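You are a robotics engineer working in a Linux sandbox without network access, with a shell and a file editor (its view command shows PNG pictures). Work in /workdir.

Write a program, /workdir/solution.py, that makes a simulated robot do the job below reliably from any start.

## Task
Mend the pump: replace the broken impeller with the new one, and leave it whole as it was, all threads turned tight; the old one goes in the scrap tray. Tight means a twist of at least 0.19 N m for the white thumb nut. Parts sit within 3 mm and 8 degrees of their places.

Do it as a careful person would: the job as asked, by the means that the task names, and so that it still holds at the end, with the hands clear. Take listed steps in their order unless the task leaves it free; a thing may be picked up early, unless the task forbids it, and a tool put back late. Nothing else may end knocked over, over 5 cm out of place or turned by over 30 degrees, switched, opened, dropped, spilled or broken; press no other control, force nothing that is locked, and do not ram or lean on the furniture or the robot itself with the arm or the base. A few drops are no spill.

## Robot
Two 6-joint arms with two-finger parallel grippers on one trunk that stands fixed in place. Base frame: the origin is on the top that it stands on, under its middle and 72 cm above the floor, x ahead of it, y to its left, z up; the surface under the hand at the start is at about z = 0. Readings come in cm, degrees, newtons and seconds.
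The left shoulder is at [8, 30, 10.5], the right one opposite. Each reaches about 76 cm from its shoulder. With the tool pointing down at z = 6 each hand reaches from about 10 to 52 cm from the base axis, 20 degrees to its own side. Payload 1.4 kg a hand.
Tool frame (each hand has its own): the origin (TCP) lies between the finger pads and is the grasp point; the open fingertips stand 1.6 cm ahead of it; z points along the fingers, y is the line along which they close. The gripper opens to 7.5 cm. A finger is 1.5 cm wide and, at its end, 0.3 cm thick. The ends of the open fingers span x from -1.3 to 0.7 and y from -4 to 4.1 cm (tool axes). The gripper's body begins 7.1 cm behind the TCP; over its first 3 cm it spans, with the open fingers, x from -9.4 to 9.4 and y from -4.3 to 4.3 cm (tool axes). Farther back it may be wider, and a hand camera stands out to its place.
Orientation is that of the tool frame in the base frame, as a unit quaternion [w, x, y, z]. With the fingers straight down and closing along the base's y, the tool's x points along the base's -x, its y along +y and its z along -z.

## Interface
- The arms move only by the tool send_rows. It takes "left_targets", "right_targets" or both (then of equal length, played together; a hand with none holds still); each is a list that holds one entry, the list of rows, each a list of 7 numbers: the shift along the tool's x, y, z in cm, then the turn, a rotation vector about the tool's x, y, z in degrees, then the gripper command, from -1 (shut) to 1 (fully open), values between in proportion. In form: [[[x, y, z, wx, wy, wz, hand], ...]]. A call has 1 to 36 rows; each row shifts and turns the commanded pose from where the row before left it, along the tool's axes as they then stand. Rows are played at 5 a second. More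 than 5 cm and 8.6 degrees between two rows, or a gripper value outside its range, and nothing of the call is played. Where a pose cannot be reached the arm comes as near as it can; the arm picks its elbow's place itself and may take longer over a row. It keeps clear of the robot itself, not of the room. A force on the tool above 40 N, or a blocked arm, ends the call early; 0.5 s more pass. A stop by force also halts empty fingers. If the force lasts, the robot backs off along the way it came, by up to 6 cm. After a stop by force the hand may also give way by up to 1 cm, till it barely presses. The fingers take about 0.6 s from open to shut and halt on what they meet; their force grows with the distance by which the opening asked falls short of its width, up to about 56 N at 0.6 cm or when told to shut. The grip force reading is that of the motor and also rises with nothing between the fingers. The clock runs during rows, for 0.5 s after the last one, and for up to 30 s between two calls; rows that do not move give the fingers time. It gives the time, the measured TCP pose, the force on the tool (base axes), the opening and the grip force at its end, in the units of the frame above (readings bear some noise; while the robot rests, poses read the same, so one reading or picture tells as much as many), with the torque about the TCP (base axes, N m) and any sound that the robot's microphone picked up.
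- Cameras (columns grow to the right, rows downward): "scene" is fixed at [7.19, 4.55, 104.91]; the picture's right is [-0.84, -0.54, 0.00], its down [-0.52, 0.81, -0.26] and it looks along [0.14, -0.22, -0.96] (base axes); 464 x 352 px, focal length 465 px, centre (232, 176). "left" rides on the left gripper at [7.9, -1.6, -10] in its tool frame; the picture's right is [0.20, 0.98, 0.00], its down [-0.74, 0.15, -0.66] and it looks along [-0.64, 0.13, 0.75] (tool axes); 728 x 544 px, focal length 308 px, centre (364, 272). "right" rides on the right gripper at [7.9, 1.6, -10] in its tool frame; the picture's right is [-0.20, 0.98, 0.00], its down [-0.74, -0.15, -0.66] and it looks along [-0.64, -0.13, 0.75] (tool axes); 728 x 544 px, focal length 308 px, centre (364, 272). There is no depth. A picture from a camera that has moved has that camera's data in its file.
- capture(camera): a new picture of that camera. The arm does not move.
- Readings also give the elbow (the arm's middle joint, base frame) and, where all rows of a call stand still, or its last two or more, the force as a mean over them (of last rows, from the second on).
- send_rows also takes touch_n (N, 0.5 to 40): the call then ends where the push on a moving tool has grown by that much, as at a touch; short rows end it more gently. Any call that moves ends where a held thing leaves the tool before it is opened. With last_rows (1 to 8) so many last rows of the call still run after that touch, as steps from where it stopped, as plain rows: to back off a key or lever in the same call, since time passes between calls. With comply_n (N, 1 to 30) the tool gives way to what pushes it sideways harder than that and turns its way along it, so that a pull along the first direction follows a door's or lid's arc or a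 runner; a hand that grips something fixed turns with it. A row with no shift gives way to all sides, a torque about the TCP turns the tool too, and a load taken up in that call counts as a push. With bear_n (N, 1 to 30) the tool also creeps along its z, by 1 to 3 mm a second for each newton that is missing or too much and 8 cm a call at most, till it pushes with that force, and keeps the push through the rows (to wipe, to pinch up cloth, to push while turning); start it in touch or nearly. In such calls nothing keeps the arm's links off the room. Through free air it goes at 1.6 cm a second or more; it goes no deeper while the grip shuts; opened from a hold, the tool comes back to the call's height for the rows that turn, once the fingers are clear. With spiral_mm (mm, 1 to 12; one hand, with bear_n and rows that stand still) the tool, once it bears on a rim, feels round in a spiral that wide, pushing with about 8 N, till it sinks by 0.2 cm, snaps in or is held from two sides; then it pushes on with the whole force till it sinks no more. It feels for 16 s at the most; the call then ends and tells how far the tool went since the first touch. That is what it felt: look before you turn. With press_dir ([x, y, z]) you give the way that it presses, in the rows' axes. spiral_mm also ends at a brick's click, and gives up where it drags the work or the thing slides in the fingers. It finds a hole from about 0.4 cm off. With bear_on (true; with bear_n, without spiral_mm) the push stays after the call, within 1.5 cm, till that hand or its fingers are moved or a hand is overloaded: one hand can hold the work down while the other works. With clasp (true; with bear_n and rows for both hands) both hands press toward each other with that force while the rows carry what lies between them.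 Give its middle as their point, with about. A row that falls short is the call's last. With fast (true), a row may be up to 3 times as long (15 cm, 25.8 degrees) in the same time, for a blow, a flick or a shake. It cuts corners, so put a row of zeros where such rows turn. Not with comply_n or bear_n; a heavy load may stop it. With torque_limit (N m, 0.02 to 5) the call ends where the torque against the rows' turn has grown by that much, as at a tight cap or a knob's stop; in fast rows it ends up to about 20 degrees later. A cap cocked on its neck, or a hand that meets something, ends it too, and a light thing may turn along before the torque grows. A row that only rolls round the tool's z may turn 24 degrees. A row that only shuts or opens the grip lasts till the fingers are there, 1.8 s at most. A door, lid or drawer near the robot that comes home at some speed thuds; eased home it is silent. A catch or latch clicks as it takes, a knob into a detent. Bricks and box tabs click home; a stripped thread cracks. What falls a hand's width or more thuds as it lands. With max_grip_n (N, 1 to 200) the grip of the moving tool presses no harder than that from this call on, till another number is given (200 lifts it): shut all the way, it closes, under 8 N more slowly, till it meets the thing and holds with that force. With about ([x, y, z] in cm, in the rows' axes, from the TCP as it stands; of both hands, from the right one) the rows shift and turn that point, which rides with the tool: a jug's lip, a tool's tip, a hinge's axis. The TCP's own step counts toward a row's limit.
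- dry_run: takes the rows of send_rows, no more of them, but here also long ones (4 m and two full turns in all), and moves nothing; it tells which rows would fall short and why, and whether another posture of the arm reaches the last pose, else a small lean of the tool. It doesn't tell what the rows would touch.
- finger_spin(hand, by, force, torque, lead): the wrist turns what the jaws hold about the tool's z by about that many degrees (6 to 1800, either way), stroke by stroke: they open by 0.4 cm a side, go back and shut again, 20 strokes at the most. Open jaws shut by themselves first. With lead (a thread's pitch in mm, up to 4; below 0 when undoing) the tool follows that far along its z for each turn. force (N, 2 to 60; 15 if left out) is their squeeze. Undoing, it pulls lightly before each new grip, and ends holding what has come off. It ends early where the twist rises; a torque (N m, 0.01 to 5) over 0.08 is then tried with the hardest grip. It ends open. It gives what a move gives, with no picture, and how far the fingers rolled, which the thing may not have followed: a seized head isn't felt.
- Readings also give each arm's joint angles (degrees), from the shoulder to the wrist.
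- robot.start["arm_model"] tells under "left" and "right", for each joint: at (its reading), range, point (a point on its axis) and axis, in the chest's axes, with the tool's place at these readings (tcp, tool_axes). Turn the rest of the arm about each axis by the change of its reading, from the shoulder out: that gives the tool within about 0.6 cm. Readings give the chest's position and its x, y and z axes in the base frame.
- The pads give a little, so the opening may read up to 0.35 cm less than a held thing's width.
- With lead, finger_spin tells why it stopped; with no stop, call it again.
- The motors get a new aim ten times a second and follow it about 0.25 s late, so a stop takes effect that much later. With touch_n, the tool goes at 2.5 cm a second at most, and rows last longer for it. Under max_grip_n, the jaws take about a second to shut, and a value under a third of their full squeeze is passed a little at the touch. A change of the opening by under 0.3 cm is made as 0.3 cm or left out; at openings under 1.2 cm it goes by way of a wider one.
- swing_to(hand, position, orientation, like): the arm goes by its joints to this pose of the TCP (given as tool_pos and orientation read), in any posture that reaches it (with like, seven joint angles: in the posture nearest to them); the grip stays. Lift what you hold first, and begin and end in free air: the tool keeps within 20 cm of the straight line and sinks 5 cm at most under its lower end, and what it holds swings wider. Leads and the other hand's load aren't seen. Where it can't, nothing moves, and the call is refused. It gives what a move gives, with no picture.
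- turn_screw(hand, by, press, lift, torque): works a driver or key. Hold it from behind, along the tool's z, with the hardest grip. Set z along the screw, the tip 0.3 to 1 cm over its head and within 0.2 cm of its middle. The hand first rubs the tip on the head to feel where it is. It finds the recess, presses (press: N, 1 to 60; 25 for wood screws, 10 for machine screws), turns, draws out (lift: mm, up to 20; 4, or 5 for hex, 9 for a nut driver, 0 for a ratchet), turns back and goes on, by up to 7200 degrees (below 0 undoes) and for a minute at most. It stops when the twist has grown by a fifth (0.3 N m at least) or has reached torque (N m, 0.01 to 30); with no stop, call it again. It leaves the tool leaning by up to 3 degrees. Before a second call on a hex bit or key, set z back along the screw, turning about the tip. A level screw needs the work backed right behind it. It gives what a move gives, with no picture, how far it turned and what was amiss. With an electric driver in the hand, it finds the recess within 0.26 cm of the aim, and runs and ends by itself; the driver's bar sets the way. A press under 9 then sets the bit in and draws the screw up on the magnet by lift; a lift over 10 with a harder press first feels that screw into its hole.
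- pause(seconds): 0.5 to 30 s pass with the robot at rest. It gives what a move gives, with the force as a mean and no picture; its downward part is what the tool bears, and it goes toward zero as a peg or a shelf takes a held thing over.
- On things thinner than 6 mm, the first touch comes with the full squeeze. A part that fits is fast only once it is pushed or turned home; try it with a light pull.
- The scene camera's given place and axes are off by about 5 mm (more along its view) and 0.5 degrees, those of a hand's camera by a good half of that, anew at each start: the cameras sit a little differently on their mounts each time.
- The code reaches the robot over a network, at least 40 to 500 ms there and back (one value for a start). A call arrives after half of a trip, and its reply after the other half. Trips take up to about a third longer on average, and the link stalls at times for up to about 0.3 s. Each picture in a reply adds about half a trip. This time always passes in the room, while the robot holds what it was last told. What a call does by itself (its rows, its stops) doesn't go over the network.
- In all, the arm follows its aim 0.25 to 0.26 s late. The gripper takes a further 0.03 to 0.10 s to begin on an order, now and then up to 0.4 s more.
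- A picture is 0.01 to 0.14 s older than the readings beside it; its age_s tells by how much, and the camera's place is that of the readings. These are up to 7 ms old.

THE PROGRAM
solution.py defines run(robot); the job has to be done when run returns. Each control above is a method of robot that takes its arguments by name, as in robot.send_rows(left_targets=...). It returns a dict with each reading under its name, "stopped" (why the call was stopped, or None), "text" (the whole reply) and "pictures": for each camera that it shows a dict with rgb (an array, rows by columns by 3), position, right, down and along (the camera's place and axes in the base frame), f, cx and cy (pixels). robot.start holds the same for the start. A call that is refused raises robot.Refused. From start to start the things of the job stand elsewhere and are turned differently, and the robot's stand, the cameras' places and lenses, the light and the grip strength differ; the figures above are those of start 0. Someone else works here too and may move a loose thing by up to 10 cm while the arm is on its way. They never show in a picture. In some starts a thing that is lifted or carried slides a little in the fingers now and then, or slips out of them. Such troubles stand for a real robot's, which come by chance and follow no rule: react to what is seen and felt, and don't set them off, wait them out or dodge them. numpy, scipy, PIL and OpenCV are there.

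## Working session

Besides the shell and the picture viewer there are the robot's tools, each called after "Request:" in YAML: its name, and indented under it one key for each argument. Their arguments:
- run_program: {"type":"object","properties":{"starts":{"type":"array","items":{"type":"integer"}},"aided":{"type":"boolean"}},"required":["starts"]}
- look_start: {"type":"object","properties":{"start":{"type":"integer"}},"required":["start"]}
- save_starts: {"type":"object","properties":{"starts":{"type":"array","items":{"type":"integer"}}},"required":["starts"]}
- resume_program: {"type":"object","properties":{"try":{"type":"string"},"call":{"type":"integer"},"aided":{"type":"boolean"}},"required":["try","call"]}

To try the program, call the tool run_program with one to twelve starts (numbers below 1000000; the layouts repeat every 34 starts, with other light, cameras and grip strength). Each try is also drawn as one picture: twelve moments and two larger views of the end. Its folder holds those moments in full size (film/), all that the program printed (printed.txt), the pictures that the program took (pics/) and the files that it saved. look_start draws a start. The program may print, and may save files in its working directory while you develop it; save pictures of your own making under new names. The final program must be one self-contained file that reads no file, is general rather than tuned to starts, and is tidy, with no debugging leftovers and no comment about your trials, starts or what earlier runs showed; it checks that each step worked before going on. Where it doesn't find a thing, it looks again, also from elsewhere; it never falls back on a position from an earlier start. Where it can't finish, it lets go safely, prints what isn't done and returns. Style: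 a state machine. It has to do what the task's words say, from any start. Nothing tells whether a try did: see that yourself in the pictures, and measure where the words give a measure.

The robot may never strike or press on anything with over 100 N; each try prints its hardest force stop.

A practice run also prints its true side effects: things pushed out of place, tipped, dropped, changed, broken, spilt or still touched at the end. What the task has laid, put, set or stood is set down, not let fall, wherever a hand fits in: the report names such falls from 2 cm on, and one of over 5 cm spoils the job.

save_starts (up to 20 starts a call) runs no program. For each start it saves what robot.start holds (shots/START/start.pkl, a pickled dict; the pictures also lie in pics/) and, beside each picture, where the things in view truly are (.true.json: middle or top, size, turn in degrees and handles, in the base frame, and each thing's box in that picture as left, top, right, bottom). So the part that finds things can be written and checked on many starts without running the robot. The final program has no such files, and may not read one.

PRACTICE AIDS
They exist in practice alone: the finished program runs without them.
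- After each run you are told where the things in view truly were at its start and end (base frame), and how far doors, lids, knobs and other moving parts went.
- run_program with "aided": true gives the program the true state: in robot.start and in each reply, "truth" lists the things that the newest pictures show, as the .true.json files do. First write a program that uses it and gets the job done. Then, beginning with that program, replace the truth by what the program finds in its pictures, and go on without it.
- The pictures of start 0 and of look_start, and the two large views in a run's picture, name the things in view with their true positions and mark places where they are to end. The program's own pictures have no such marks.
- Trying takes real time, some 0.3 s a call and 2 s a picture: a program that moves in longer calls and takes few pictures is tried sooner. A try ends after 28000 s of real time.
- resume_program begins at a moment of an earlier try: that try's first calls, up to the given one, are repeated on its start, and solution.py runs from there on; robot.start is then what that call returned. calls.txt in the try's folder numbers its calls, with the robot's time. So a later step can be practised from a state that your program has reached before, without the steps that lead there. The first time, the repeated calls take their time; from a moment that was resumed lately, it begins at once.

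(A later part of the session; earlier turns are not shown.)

```bash
cd /workdir; for D in $(ls -d runs/*/ | tail -2); do echo $D; ls -l --time-style=full-iso $D/printed.txt; cat $D/printed.txt | cut -c1-220; done
```

```text
runs/009_start3/
-rw-r--r-- 1 agent agent 3433 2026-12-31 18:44:20.360445947 +0000 runs/009_start3//printed.txt
   a #1 t=2.6 read=(-0.22 -0.17 -0.02 | -0.5 -0.3 0.5) cmd=(0.00 0.00 -0.00 | 0.0 -0.0 0.0) F=[1.5 0.2 0.1] J=[ 16.5   0.5 103.1  76.6  89.5  16. ] 
   b #2 t=4.9 read=(0.04 0.12 0.02 | -0.2 -0.3 -79.6) cmd=(0.00 0.00 -0.00 | 0.0 -0.0 -80.0) F=[2.1 0.9 0.5] J=[  9.2  -8.7 111.5  77.4  89.7  88.8] 
   slow+ #3 t=10.7 read=(-0.15 0.12 -0.11 | -0.1 -0.3 99.4) cmd=(0.00 0.00 -0.01 | 0.0 -0.0 100.0) F=[2.7 0.8 1.5] J=[ 30.3  -5.7 109.1  76.8  89.7 -69.1] 
   slow- #4 t=16.6 read=(0.13 0.07 0.05 | -0.3 -0.0 -79.3) cmd=(0.00 0.00 -0.00 | 0.0 -0.0 -80.0) F=[2.8 0.3 1.3] J=[  9.1  -8.6 111.4  77.3  89.7  88.4] 
   slow+ #5 t=22.5 read=(0.05 0.01 -0.01 | -0.2 -0.3 99.2) cmd=(0.00 0.00 -0.01 | 0.0 -0.0 100.0) F=[1.5 0.6 1.4] J=[ 29.8  -5.5 108.7  76.9  89.6 -69.3] 
   slow- #6 t=28.3 read=(0.08 0.10 0.05 | -0.3 -0.0 -79.4) cmd=(0.00 0.00 -0.00 | 0.0 -0.0 -80.0) F=[3.2 0.1 0.7] J=[  9.2  -8.8 111.4  77.4  89.7  88.6] 
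   fast+ #7 t=30.6 read=(-0.26 0.05 -0.01 | -0.2 -0.1 95.5) cmd=(0.00 0.00 -0.00 | 0.0 -0.0 100.0) F=[1.8 1.8 0.8] J=[ 30.1  -5.5 108.7  76.9  89.7 -65.4] 
   fast- #8 t=32.8 read=(-0.17 -0.03 0.11 | -0.3 -0.0 -75.5) cmd=(0.00 0.00 -0.00 | 0.0 -0.0 -80.0) F=[1.6 1.6 1.2] J=[  9.   -8.7 111.3  77.4  89.8  84.5] 
   fast+ #9 t=35.1 read=(-0.28 0.13 -0.01 | -0.2 -0.2 95.5) cmd=(0.00 0.00 -0.00 | 0.0 -0.0 100.0) F=[1.5 1.3 1.3] J=[ 30.2  -5.5 108.7  76.9  89.7 -65.3] 
   fast- #10 t=37.4 read=(-0.19 0.06 0.06 | -0.1 -0.2 -75.6) cmd=(0.00 0.00 -0.00 | 0.0 -0.0 -80.0) F=[2.8 0.3 1.6] J=[  9.2  -8.6 111.3  77.4  89.8  84.8] 
   fast+ #11 t=39.7 read=(-0.07 0.14 -0.04 | -0.1 -0.2 97.4) cmd=(0.00 0.00 -0.00 | 0.0 -0.0 100.0) F=[2.2 1.1 1.4] J=[ 30.2  -5.1 108.4  77.   89.7 -67.2] 
   fast- #12 t=41.9 read=(-0.07 -0.01 0.01 | -0.3 0.0 -75.5) cmd=(0.00 0.00 -0.00 | 0.0 -0.0 -80.0) F=[ 2.6 -0.6  1.9] J=[  9.   -8.5 111.3  77.1  89.8  84.5] 
   rest #13 t=43.8 read=(0.20 0.06 0.02 | -0.2 -0.0 -79.3) cmd=(0.00 0.00 -0.00 | 0.0 -0.0 -80.0) F=[ 3.2 -0.1  1.5] J=[  9.1  -8.6 111.3  77.2  89.8  88.4] 
   half #14 t=45.3 read=(-0.07 0.19 0.08 | -0.2 -0.2 5.8) cmd=(0.00 0.00 -0.00 | 0.0 -0.0 10.0) F=[-2.6 -0.8 -1.3] J=[ 18.    1.1 102.2  76.9  89.7  12.2] 
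   rest #15 t=47.1 read=(-0.04 -0.01 0.07 | -0.2 -0.2 9.2) cmd=(0.00 0.00 -0.00 | 0.0 -0.0 10.0) F=[-1.5  0.1 -1.7] J=[ 18.1   1.1 102.2  76.9  89.7   8.9] 
   tiny #16 t=53.4 read=(0.00 0.15 0.03 | 0.5 -0.6 9.9) cmd=(-0.12 0.08 -0.10 | 1.2 -0.8 10.0) F=[-0.9 -0.6 -0.9] J=[ 18.8   1.9 101.7  77.2  90.3   9. ] 
   tiny #17 t=59.6 read=(-0.04 0.11 0.02 | 1.6 -1.7 10.2) cmd=(-0.23 0.16 -0.20 | 2.3 -1.6 10.0) F=[-2.  -1.2 -1. ] J=[ 19.2   3.  100.8  78.3  91.    9.1] 
   tq #18 t=61.9 read=(-0.04 0.08 -0.03 | 1.9 -1.5 -83.3) cmd=(-0.23 0.16 -0.20 | 2.3 -1.6 -86.0) F=[1.6 0.3 1.4] J=[ 10.5  -8.1 110.8  79.   91.5  93.8] 
   rest #19 t=63.8 read=(0.11 0.08 -0.02 | 1.8 -1.5 -85.7) cmd=(-0.23 0.16 -0.20 | 2.3 -1.6 -86.0) F=[1.9 0.1 1.7] J=[ 10.4  -8.1 110.8  79.1  91.5  96.2] 
   mixed #20 t=64.8 read=(0.10 0.30 -0.06 | 2.0 -1.9 -50.1) cmd=(-0.19 0.23 -0.26 | 2.3 -1.6 -46.0) F=[-1.4 -0.7 -1.8] J=[ 12.1  -1.8 105.4  78.8  91.5  62.2] 
   mixed z #21 t=65.9 read=(-0.05 0.44 -0.05 | 2.3 -1.9 -9.8) cmd=(-0.19 0.22 -0.32 | 2.3 -1.6 -6.0) F=[-2.1 -1.3 -2. ] J=[ 17.2   2.6 101.3  78.6  91.5  27. ] 
   fast #22 t=67.2 read=(-0.09 0.35 -0.17 | 2.6 -2.1 40.5) cmd=(-0.26 0.27 -0.38 | 2.6 -1.7 42.0) F=[1.8 0.4 1.9] J=[ 24.8   3.6 100.8  78.6  91.5 -15.7] 
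runs/009_start6/
-rw-r--r-- 1 agent agent 3415 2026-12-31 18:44:20.252445943 +0000 runs/009_start6//printed.txt
   a #1 t=2.6 read=(0.21 -0.23 -0.20 | -0.3 -0.5 0.2) cmd=(0.00 0.00 0.00 | 0.0 -0.0 0.0) F=[1.5 0.5 1.2] J=[ 16.1   1.4 102.6  76.4  89.6  15.8] 
   b #2 t=4.8 read=(0.14 -0.04 -0.03 | -0.3 0.4 -79.4) cmd=(0.00 0.00 0.00 | 0.0 -0.0 -80.0) F=[2.3 1.1 0.8] J=[  8.8  -9.  111.9  76.8  89.8  88.3] 
   slow+ #3 t=10.6 read=(0.04 0.14 -0.09 | -0.3 -0.0 99.4) cmd=(0.00 0.00 -0.01 | 0.0 -0.0 100.0) F=[ 0.7 -1.5 -0.1] J=[ 30.1  -5.6 108.9  76.6  89.7 -69.3] 
   slow- #4 t=16.4 read=(0.10 0.02 -0.05 | -0.0 0.2 -79.4) cmd=(0.00 0.00 0.00 | 0.0 -0.0 -80.0) F=[0.5 1.3 0.2] J=[  9.1  -8.9 111.8  76.9  90.   88.5] 
   slow+ #5 t=22.2 read=(-0.02 0.20 -0.08 | -0.3 -0.0 99.2) cmd=(0.00 0.00 -0.01 | 0.0 -0.0 100.0) F=[ 0.  -1.  -0.6] J=[ 30.3  -5.6 108.9  76.6  89.7 -68.8] 
   slow- #6 t=28.1 read=(0.20 -0.01 -0.04 | -0.0 0.2 -79.4) cmd=(0.00 0.00 0.00 | 0.0 -0.0 -80.0) F=[1.8 1.2 1.2] J=[  9.   -8.7 111.5  77.   90.   88.5] 
   fast+ #7 t=30.3 read=(-0.22 -0.05 0.00 | -0.4 -0.1 95.7) cmd=(0.00 0.00 0.00 | 0.0 -0.0 100.0) F=[ 2.3  0.7 -0.1] J=[ 29.8  -5.7 108.8  76.7  89.7 -65.9] 
   fast- #8 t=32.5 read=(-0.23 0.05 -0.10 | -0.0 0.2 -75.5) cmd=(0.00 0.00 0.00 | 0.0 -0.0 -80.0) F=[2.6 1.  0.3] J=[  9.4  -8.9 111.9  76.9  90.   84.9] 
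   fast+ #9 t=34.7 read=(-0.13 0.07 -0.02 | -0.3 -0.0 95.7) cmd=(0.00 0.00 0.00 | 0.0 -0.0 100.0) F=[2.4 1.4 0.7] J=[ 30.   -5.5 108.6  76.7  89.7 -65.8] 
   fast- #10 t=36.9 read=(-0.04 0.02 0.02 | -0.0 0.3 -75.8) cmd=(0.00 0.00 0.00 | 0.0 -0.0 -80.0) F=[1.4 0.8 0.9] J=[  9.2  -8.7 111.4  77.   90.   85. ] 
   fast+ #11 t=39.1 read=(-0.25 0.17 -0.07 | -0.3 -0.0 95.8) cmd=(0.00 0.00 0.00 | 0.0 -0.0 100.0) F=[1.2 1.1 1.6] J=[ 30.3  -5.5 108.8  76.5  89.7 -65.4] 
   fast- #12 t=41.4 read=(-0.14 0.01 0.03 | -0.0 0.2 -75.7) cmd=(0.00 0.00 0.00 | 0.0 -0.0 -80.0) F=[2.4 1.1 0.8] J=[  9.3  -8.8 111.5  77.1  90.   85. ] 
   rest #13 t=43.2 read=(0.02 0.07 -0.01 | -0.0 0.2 -79.4) cmd=(0.00 0.00 0.00 | 0.0 -0.0 -80.0) F=[2.5 0.  1.5] J=[  9.3  -9.  111.8  77.1  90.   88.8] 
   half #14 t=44.6 read=(-0.26 0.23 0.05 | -0.1 -0.1 6.0) cmd=(0.00 0.00 0.00 | 0.0 -0.0 10.0) F=[-2.6 -1.7 -1.9] J=[ 18.4   0.7 102.7  76.7  89.8  12.4] 
   rest #15 t=46.4 read=(-0.25 0.03 0.04 | -0.1 -0.1 9.1) cmd=(0.00 0.00 0.00 | 0.0 -0.0 10.0) F=[-3.4 -1.  -0.2] J=[ 18.4   0.7 102.7  76.7  89.9   9.3] 
   tiny #16 t=52.6 read=(0.02 0.12 0.08 | 0.6 -0.6 9.8) cmd=(-0.12 0.08 -0.10 | 1.2 -0.8 10.0) F=[-2.7 -1.1 -1. ] J=[ 18.8   2.  101.4  77.5  90.4   9. ] 
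   tiny #17 t=58.8 read=(0.06 0.08 0.04 | 1.9 -1.4 10.3) cmd=(-0.23 0.16 -0.20 | 2.3 -1.6 10.0) F=[-2.4 -1.5 -1.2] J=[ 19.3   3.2 100.5  78.4  91.3   9. ] 
   tq #18 t=62.2 read=(0.05 0.04 0.00 | 1.9 -1.3 -84.5) cmd=(-0.23 0.16 -0.20 | 2.3 -1.6 -86.0) F=[2.2 0.4 1.1] J=[ 10.5  -8.2 110.8  79.1  91.6  95.1] 
   rest #19 t=64.0 read=(0.08 0.04 0.00 | 1.9 -1.3 -85.1) cmd=(-0.23 0.16 -0.20 | 2.3 -1.6 -86.0) F=[2.1 0.3 1.4] J=[ 10.5  -8.2 110.8  79.1  91.6  95.7] 
   mixed #20 t=65.0 read=(-0.01 0.25 0.00 | 2.1 -1.8 -49.8) cmd=(-0.19 0.23 -0.26 | 2.3 -1.6 -46.0) F=[-2.6 -0.6 -2.2] J=[ 12.2  -2.2 105.6  78.8  91.6  62.1] 
   mixed z #21 t=66.1 read=(-0.09 0.26 0.00 | 2.3 -1.8 -9.6) cmd=(-0.19 0.22 -0.32 | 2.3 -1.6 -6.0) F=[-3.2 -0.4 -2.1] J=[ 17.    2.3 101.4  78.7  91.6  26.6] 
   fast #22 t=67.3 read=(-0.26 0.19 -0.14 | 2.5 -2.0 40.6) cmd=(-0.26 0.27 -0.38 | 2.6 -1.7 42.0) F=[0.9 0.4 1.2] J=[ 24.6   3.  101.3  78.5  91.4 -15.9] 
```

```bash
cd /workdir; ls -la . src dev; cat build.sh
```

```text
.:
total 72
drwxr-xr-x  8 agent agent  4096 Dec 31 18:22 .
drwxr-xr-x 22 root  root   4096 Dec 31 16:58 ..
-rwxr-xr-x  1 agent agent   370 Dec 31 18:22 build.sh
drwxr-xr-x  2 agent agent  4096 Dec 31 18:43 dev
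drwxr-xr-x  2 agent agent  4096 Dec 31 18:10 pics
drwxr-xr-x 10 agent agent  4096 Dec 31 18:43 runs
drwxr-xr-x 38 agent agent  4096 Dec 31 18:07 shots
-rw-r--r--  1 agent agent 29728 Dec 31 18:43 solution.py
drwxr-xr-x  2 agent agent  4096 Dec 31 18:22 src
drwxr-xr-x  3 agent agent  4096 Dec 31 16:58 start0

dev:
total 124
drwxr-xr-x 2 agent agent  4096 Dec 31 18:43 .
drwxr-xr-x 8 agent agent  4096 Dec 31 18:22 ..
-rw-r--r-- 1 agent agent  1080 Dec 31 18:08 base.py
-rw-r--r-- 1 agent agent 26595 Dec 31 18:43 core.py
-rw-r--r-- 1 agent agent  1805 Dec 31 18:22 hook.py
-rw-r--r-- 1 agent agent 28400 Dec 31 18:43 lib.py
-rw-r--r-- 1 agent agent   713 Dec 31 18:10 mont.py
-rw-r--r-- 1 agent agent  2347 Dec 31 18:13 t1.py
-rw-r--r-- 1 agent agent   660 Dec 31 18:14 t2.py
-rw-r--r-- 1 agent agent  3332 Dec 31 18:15 t3.py
-rw-r--r-- 1 agent agent  2080 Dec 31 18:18 t4.py
-rw-r--r-- 1 agent agent  2919 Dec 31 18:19 t5.py
-rw-r--r-- 1 agent agent  2291 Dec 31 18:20 t6.py
-rw-r--r-- 1 agent agent  5394 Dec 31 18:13 vis0.py
-rw-r--r-- 1 agent agent   785 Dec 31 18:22 x1.py
-rw-r--r-- 1 agent agent  1760 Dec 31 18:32 x2.py
-rw-r--r-- 1 agent agent  1328 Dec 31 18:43 x3.py
-rw-r--r-- 1 agent agent   915 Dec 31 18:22 xc.py

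src:
total 44
drwxr-xr-x 2 agent agent  4096 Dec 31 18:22 .
drwxr-xr-x 8 agent agent  4096 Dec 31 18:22 ..
-rw-r--r-- 1 agent agent  2046 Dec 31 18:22 a_geometry.py
-rw-r--r-- 1 agent agent 12784 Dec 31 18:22 b_vision.py
-rw-r--r-- 1 agent agent  1959 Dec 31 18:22 c_shapes.py
-rw-r--r-- 1 agent agent  9806 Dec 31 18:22 d_arm.py
#!/bin/bash
cd /workdir
cat src/a_*.py src/b_*.py src/c_*.py src/d_*.py $(ls src/e_*.py src/f_*.py 2>/dev/null) > dev/core.py
cat dev/core.py > solution.py
if [ $# -gt 0 ]; then cat dev/hook.py >> solution.py; for f in "$@"; do cat dev/$f.py >> solution.py; done; fi
cat dev/core.py dev/hook.py > dev/lib.py
python3 -c "import ast;ast.parse(open('solution.py').read())"
```

```bash
cd /workdir; cat src/a_geometry.py src/b_vision.py
```

```text
import cv2
import numpy as np
from scipy.optimize import least_squares
from scipy.spatial.transform import Rotation


# ---------------------------------------------------------------- geometry
# Lengths are in cm, angles in degrees, poses are 4 x 4 matrices.

def pose(position=(0, 0, 0), turn=(0, 0, 0)):
    """The pose with this position and this rotation vector."""
    T = np.eye(4)
    T[:3, :3] = Rotation.from_rotvec(np.radians(turn)).as_matrix()
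    T[:3, 3] = position
    return T


def upright(x, y, z, yaw=0.0):
    return pose((x, y, z), (0, 0, yaw))


def inv(T):
    out = np.eye(4)
    out[:3, :3] = T[:3, :3].T
    out[:3, 3] = -T[:3, :3].T @ T[:3, 3]
    return out


def apply(T, points):
    return np.asarray(points, float) @ T[:3, :3].T + T[:3, 3]


def turn_of(T):
    return np.degrees(Rotation.from_matrix(T[:3, :3]).as_rotvec())


def yaw_of(T):
    return float(np.degrees(np.arctan2(T[1, 0] - T[0, 1], T[0, 0] + T[1, 1])))


def tilt_of(T):
    return float(np.degrees(np.arccos(np.clip(T[2, 2], -1, 1))))


def wrap(angle, period=360.0):
    return (angle + period / 2) % period - period / 2


def bearing(vector):
    return float(np.degrees(np.arctan2(vector[1], vector[0])))


def polar(radius, angle):
    return radius * np.array([np.cos(np.radians(angle)), np.sin(np.radians(angle))])


def shifted(T, shift):
    """T moved along the base's axes."""
    return pose(shift) @ T


def nudged(T, step, about=(0, 0, 0)):
    """T shifted by step[:3] and turned by step[3:], in its own axes, about one of its points."""
    return T @ pose(np.add(about, step[:3]), step[3:]) @ pose(np.negative(about))


def offset(A, B):
    """Shift and turn that take A to B, in A's axes."""
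    D = inv(A) @ B
    return np.concatenate([D[:3, 3], turn_of(D)])


def norm(vector):
    return float(np.linalg.norm(vector))


FLIP = pose(turn=(0, 180, 0))


def pointing_down(x, y, z, yaw):
    """A tool pose with the fingers down; the hand's camera looks out along the bearing yaw."""
    return upright(x, y, z, yaw) @ FLIP


# ---------------------------------------------------------------- outlines in pictures

class Outline:
    """Points and tangents along a thing's edges, and upright cylinders that may hide them."""

    def __init__(self, middle=0.0):
        self.points = np.zeros((0, 3))
        self.tangents = np.zeros((0, 3))
        self.names = np.zeros(0, object)
        self.solids = []
        self.middle = np.array([0, 0, middle], float)

    def add(self, name, points, tangents):
        self.points = np.vstack([self.points, points])
        self.tangents = np.vstack([self.tangents, tangents])
        self.names = np.concatenate([self.names, [name] * len(points)])
        return self

    def ring(self, name, centre, radius, count):
        a = np.arange(count) * 2 * np.pi / count
        rim = np.stack([np.cos(a), np.sin(a), 0 * a], 1)
        return self.add(name, np.add(centre, radius * rim), np.cross([0, 0, 1], rim))

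    def line(self, name, a, b, count):
        a, b = np.array(a, float), np.array(b, float)
        t = (np.arange(count)[:, None] + 0.5) / count
        return self.add(name, a + t * (b - a), np.tile((b - a) / norm(b - a), (count, 1)))

    def box(self, name, x0, x1, y0, y1, z, spacing, corner=0.0):
        for y in (y0, y1):
            self.line(name, (x0 + corner, y, z), (x1 - corner, y, z), int((x1 - x0) / spacing))
        for x in (x0, x1):
            self.line(name, (x, y0 + corner, z), (x, y1 - corner, z), int((y1 - y0) / spacing))
        return self

    def solid(self, x, y, radius, low, high):
        self.solids.append((x, y, radius, low, high))
        return self

    def join(self, other, place, prefix=""):
        self.points = np.vstack([self.points, apply(place, other.points)])
        self.tangents = np.vstack([self.tangents, other.tangents @ place[:3, :3].T])
        self.names = np.concatenate([self.names, [prefix + n for n in other.names]])
        for x, y, radius, low, high in other.solids:
            x, y, z = apply(place, (x, y, 0))
            self.solid(x, y, radius, low + z, high + z)
        return self


def behind_cylinders(points, eye, solids):
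    sight = eye - points
    hidden = np.zeros(len(points), bool)
    flat = sight[:, :2]
    rise = np.maximum(sight[:, 2], 1e-6)
    for x, y, radius, low, high in solids:
        first = np.maximum((low - points[:, 2]) / rise, 0.003)
        last = np.minimum((high - points[:, 2]) / rise, 1.0)
        start = points[:, :2] - (x, y)
        t = -(start * flat).sum(1) / ((flat * flat).sum(1) + 1e-9)
        t = np.clip(t, first, np.maximum(first, last))
        hidden |= (last > first) & (np.linalg.norm(start + t[:, None] * flat, axis=1) < radius)
    return hidden


def behind_fingers(points, eye, gap):
    """Which points (tool axes) the fingers or the gripper's body hide from the eye."""
    hidden = np.zeros(len(points), bool)
    sight = eye - points
    pieces = [[(0, 0, 1, -6.3), (1, 0, 0, 1.5)]]
    for side in (-1, 1):
        common = [(1, 0, 0, 0.7), (0, -side, 0, 0.05 - gap / 2), (0, 0, 1, 1.7), (-1, 0, 0.95, 2.1)]
        pieces.append(common + [(0, side, 0.2, gap / 2 + 0.66)])
        pieces.append(common + [(0, side, 0.43, gap / 2 + 0.36), (0, 0, 1, -0.8)])
    for planes in pieces:
        planes = np.array(planes, float)
        room = planes[:, 3] - points @ planes[:, :3].T
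        rate = sight @ planes[:, :3].T
        t = room / np.where(np.abs(rate) < 1e-9, 1e-9, rate)
        enter = np.where(rate < 0, t, 0).max(1)
        leave = np.where(rate >= 0, t, 1).min(1)
        hidden |= leave > np.maximum(enter, 0) + 0.002
    return hidden


class Fit:
    """Where a thing was found, and the share of its visible outline that lies on edges."""

    def __init__(self, place, names, hits, support):
        self.place, self.names, self.hits, self.support = place, names, hits, support
        self.count = len(hits)
        self.score = float(hits.mean()) if len(hits) else 0.0

    def share(self, prefix):
        chosen = np.array([name.startswith(prefix) for name in self.names], bool)
        return float(self.hits[chosen].mean()) if chosen.any() else 0.0


class View:
    """A picture with its camera's pose; for a hand's camera also the tool's pose and opening."""

    def __init__(self, picture, camera=None, tool=None, gap=None):
        self.rgb = np.ascontiguousarray(picture["rgb"])
        self.camera = camera_pose(picture) if camera is None else camera
        self.tool, self.gap = tool, gap
        self.f = picture["f"]
        self.centre = np.array([picture["cx"], picture["cy"]]) - 0.5
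        self.size = np.array(self.rgb.shape[1::-1])
        self.smooth = cv2.GaussianBlur(self.rgb.astype(np.float32), (0, 0), 0.8)
        toned = 16 * np.sqrt(self.smooth + 12)
        self.gx = cv2.Sobel(toned, cv2.CV_32F, 1, 0) / 8
        self.gy = cv2.Sobel(toned, cv2.CV_32F, 0, 1) / 8
        self.maps = {}

    @property
    def eye(self):
        return self.camera[:3, 3]

    def project(self, points):
        q = (np.asarray(points) - self.eye) @ self.camera[:3, :3]
        return self.centre + self.f * q[..., :2] / np.maximum(q[..., 2:], 0.1)

    def ray(self, pixels):
        q = (np.asarray(pixels, float) - self.centre) / self.f
        return np.concatenate([q, np.ones(q.shape[:-1] + (1,))], -1) @ self.camera[:3, :3].T

    def on_plane(self, pixels, z):
        ray = self.ray(pixels)
        return self.eye + ray * (z - self.eye[2]) / np.minimum(ray[..., 2:], -1e-3)

    def shows(self, points):
        """Which points lie in the picture and clear of the hand."""
        pixels = self.project(points)
        seen = ((pixels > 3) & (pixels < self.size - 4)).all(1)
        if self.tool is not None:
            back = inv(self.tool)
            seen &= ~behind_fingers(apply(back, points), apply(back, self.eye), self.gap)
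        return seen

    def colours(self, points):
        pixels = self.project(points).astype(np.float32).reshape(-1, 1, 2)
        return cv2.remap(self.smooth, pixels, None, cv2.INTER_LINEAR)[:, 0]

    def trace(self, outline, place):
        """The visible points of an outline: their indices, pixels and normals in the picture."""
        points = apply(place, outline.points)
        seen = self.shows(points)
        seen &= ~behind_cylinders(outline.points, apply(inv(place), self.eye), outline.solids)
        index = np.flatnonzero(seen)
        pixels = self.project(points[index])
        along = self.project(points[index] + 0.01 * outline.tangents[index] @ place[:3, :3].T) - pixels
        along /= np.linalg.norm(along, axis=1, keepdims=True) + 1e-12
        return index, pixels, along[:, ::-1] * (-1, 1)

    def edge_maps(self, spread):
        """For twelve directions: how clear an edge lies within about spread pixels."""
        if spread not in self.maps:
            xx, yy, xy = ((a * b).mean(2) for a, b in
                          ((self.gx, self.gx), (self.gy, self.gy), (self.gx, self.gy)))
            maps = []
            for angle in np.arange(12) * np.pi / 12:
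                c, s = np.float32(np.cos(angle)), np.float32(np.sin(angle))
                across = np.maximum(c * c * xx + 2 * c * s * xy + s * s * yy, 0)
                edge = np.maximum(np.sqrt(across) - 1.5 * np.sqrt(np.maximum(xx + yy - across, 0)), 0)
                edge = cv2.dilate(edge / (edge + 3.5), np.ones((spread, spread), np.uint8))
                maps.append(cv2.GaussianBlur(edge, (0, 0), spread / 2))
            self.maps[spread] = np.array(maps)
        return self.maps[spread]

    def nearest_edges(self, pixels, normals, reach):
        """How far along each normal the likeliest edge lies, and how clear it is (0 to 1)."""
        steps = np.arange(-reach - 0.5, reach + 0.51, 0.5)
        grid = (pixels[:, None] + steps[:, None] * normals[:, None]).astype(np.float32)
        gx, gy = (cv2.remap(g, grid, None, cv2.INTER_CUBIC) for g in (self.gx, self.gy))
        nx, ny = normals[:, 0, None, None], normals[:, 1, None, None]
        across = np.sqrt(((gx * nx + gy * ny) ** 2).mean(2))
        along = np.sqrt(((gy * nx - gx * ny) ** 2).mean(2))
        mid = across[:, 1:-1]
        peak = (mid >= across[:, :-2]) & (mid > across[:, 2:]) & (mid > 2 * along[:, 1:-1]) & (mid > 1.2)
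        merit = peak * mid / (mid + 5) * np.exp(-(steps[1:-1] / reach) ** 2)
        best, rows = merit.argmax(1) + 1, np.arange(len(pixels))
        a, b, c = (across[rows, best + k] for k in (-1, 0, 1))
        between = np.clip(0.5 * (a - c) / (a - 2 * b + c - 1e-9), -1, 1)
        return steps[best] + 0.5 * between, (merit.max(1) > 0) * b / (b + 5)

    def refine(self, outline, place, prior, sigma, reaches=(4, 3, 2, 1.5)):
        """Draw an outline onto the picture's edges; sigma is how far it may lie from the prior."""
        about = pose(outline.middle)
        stiffness = 1 / np.square(sigma)
        small = np.array([1e-3] * 3 + [1e-2] * 3)
        for reach in reaches:
            index, pixels, normals = self.trace(outline, place)
            if len(index) < 8:
                break
            away, weight = self.nearest_edges(pixels, normals, reach)
            goal = pixels + away[:, None] * normals
            points = outline.points[index]

            def miss(T):
                return ((self.project(apply(T, points)) - goal) * normals).sum(1)

            slope = np.stack([(miss(nudged(place, d, outline.middle)) - miss(place)) / d.sum()
                              for d in np.diag(small)], 1)
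            for _ in range(4):
                error = miss(place)
                w = weight / (1 + (error / (0.35 * reach)) ** 2) ** 2
                drift = offset(prior @ about, place @ about)
                step = np.linalg.solve(slope.T @ (slope * w[:, None]) + np.diag(stiffness),
                                       -slope.T @ (w * error) - stiffness * drift)
                place = nudged(place, step, outline.middle)
        return self.judge(outline, place)

    def judge(self, outline, place):
        index, pixels, normals = self.trace(outline, place)
        if len(index) < 8:
            return Fit(place, [], np.zeros(0, bool), 0.0)
        away, weight = self.nearest_edges(pixels, normals, 1.5)
        support = float(np.mean(np.sqrt(weight) * np.exp(-(away / 1.0) ** 2)))
        return Fit(place, outline.names[index], (weight > 0) & (np.abs(away) < 1.0), support)

    def candidates(self, outline, guesses, reach, spread=3, each=1):
        """Slide the outline over the picture from each guess; the best poses come first."""
        reach, stride = int(reach), 2 if reach > 20 and spread > 2 else 1
        maps = np.pad(self.edge_maps(spread), ((0, 0), (reach, reach), (reach, reach)))
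        found = []
        for guess in guesses:
            index, pixels, normals = self.trace(outline, guess)
            if len(index) < 12:
                continue
            bins = np.round(np.arctan2(normals[:, 1], normals[:, 0]) * 12 / np.pi).astype(int) % 12
            total = sum(maps[k, y:y + 2 * reach + 1:stride, x:x + 2 * reach + 1:stride]
                        for k, (x, y) in zip(bins, np.round(pixels).astype(int))) / len(index)
            middle = apply(guess, outline.middle)
            for _ in range(each):
                row, column = np.unravel_index(total.argmax(), total.shape)
                ray = self.ray(self.project(middle) + stride * np.array([column, row]) - reach)
                rise = guess[:3, 2]
                moved = self.eye + ray * ((middle - self.eye) @ rise) / (ray @ rise)
                found.append((float(total[row, column]), shifted(guess, moved - middle)))
                cv2.circle(total, (int(column), int(row)), 5 // stride + 1, 0, -1)
        return [place for _, place in sorted(found, key=lambda item: -item[0])]

    def find(self, outline, prior, sigma, reach, variants=((0,) * 6,), tries=4, each=1):
        """The best fit of an outline within reach pixels of the prior and its variants."""
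        guesses = [nudged(prior, np.array(v, float), outline.middle) for v in variants]
        starts = self.candidates(outline, guesses, reach, each=each)[:tries]
        if 0 < reach < 20:
            starts.append(prior)
        fits = [self.refine(outline, start, prior, sigma) for start in starts]
        return max(fits, key=lambda fit: fit.support, default=self.judge(outline, prior))


def camera_pose(picture):
    axes = np.array([picture["right"], picture["down"], picture["along"]], float).T
    return pose(picture["position"], np.degrees(Rotation.from_matrix(axes).as_rotvec()))


def spread_over(z=(0,), tilt=(0,), yaw=(0,)):
    """Steps for View.find: every mix of these heights, tilts and turns."""
    return [(0, 0, dz, a, b, c) for dz in z for a in tilt for b in tilt for c in yaw]
```

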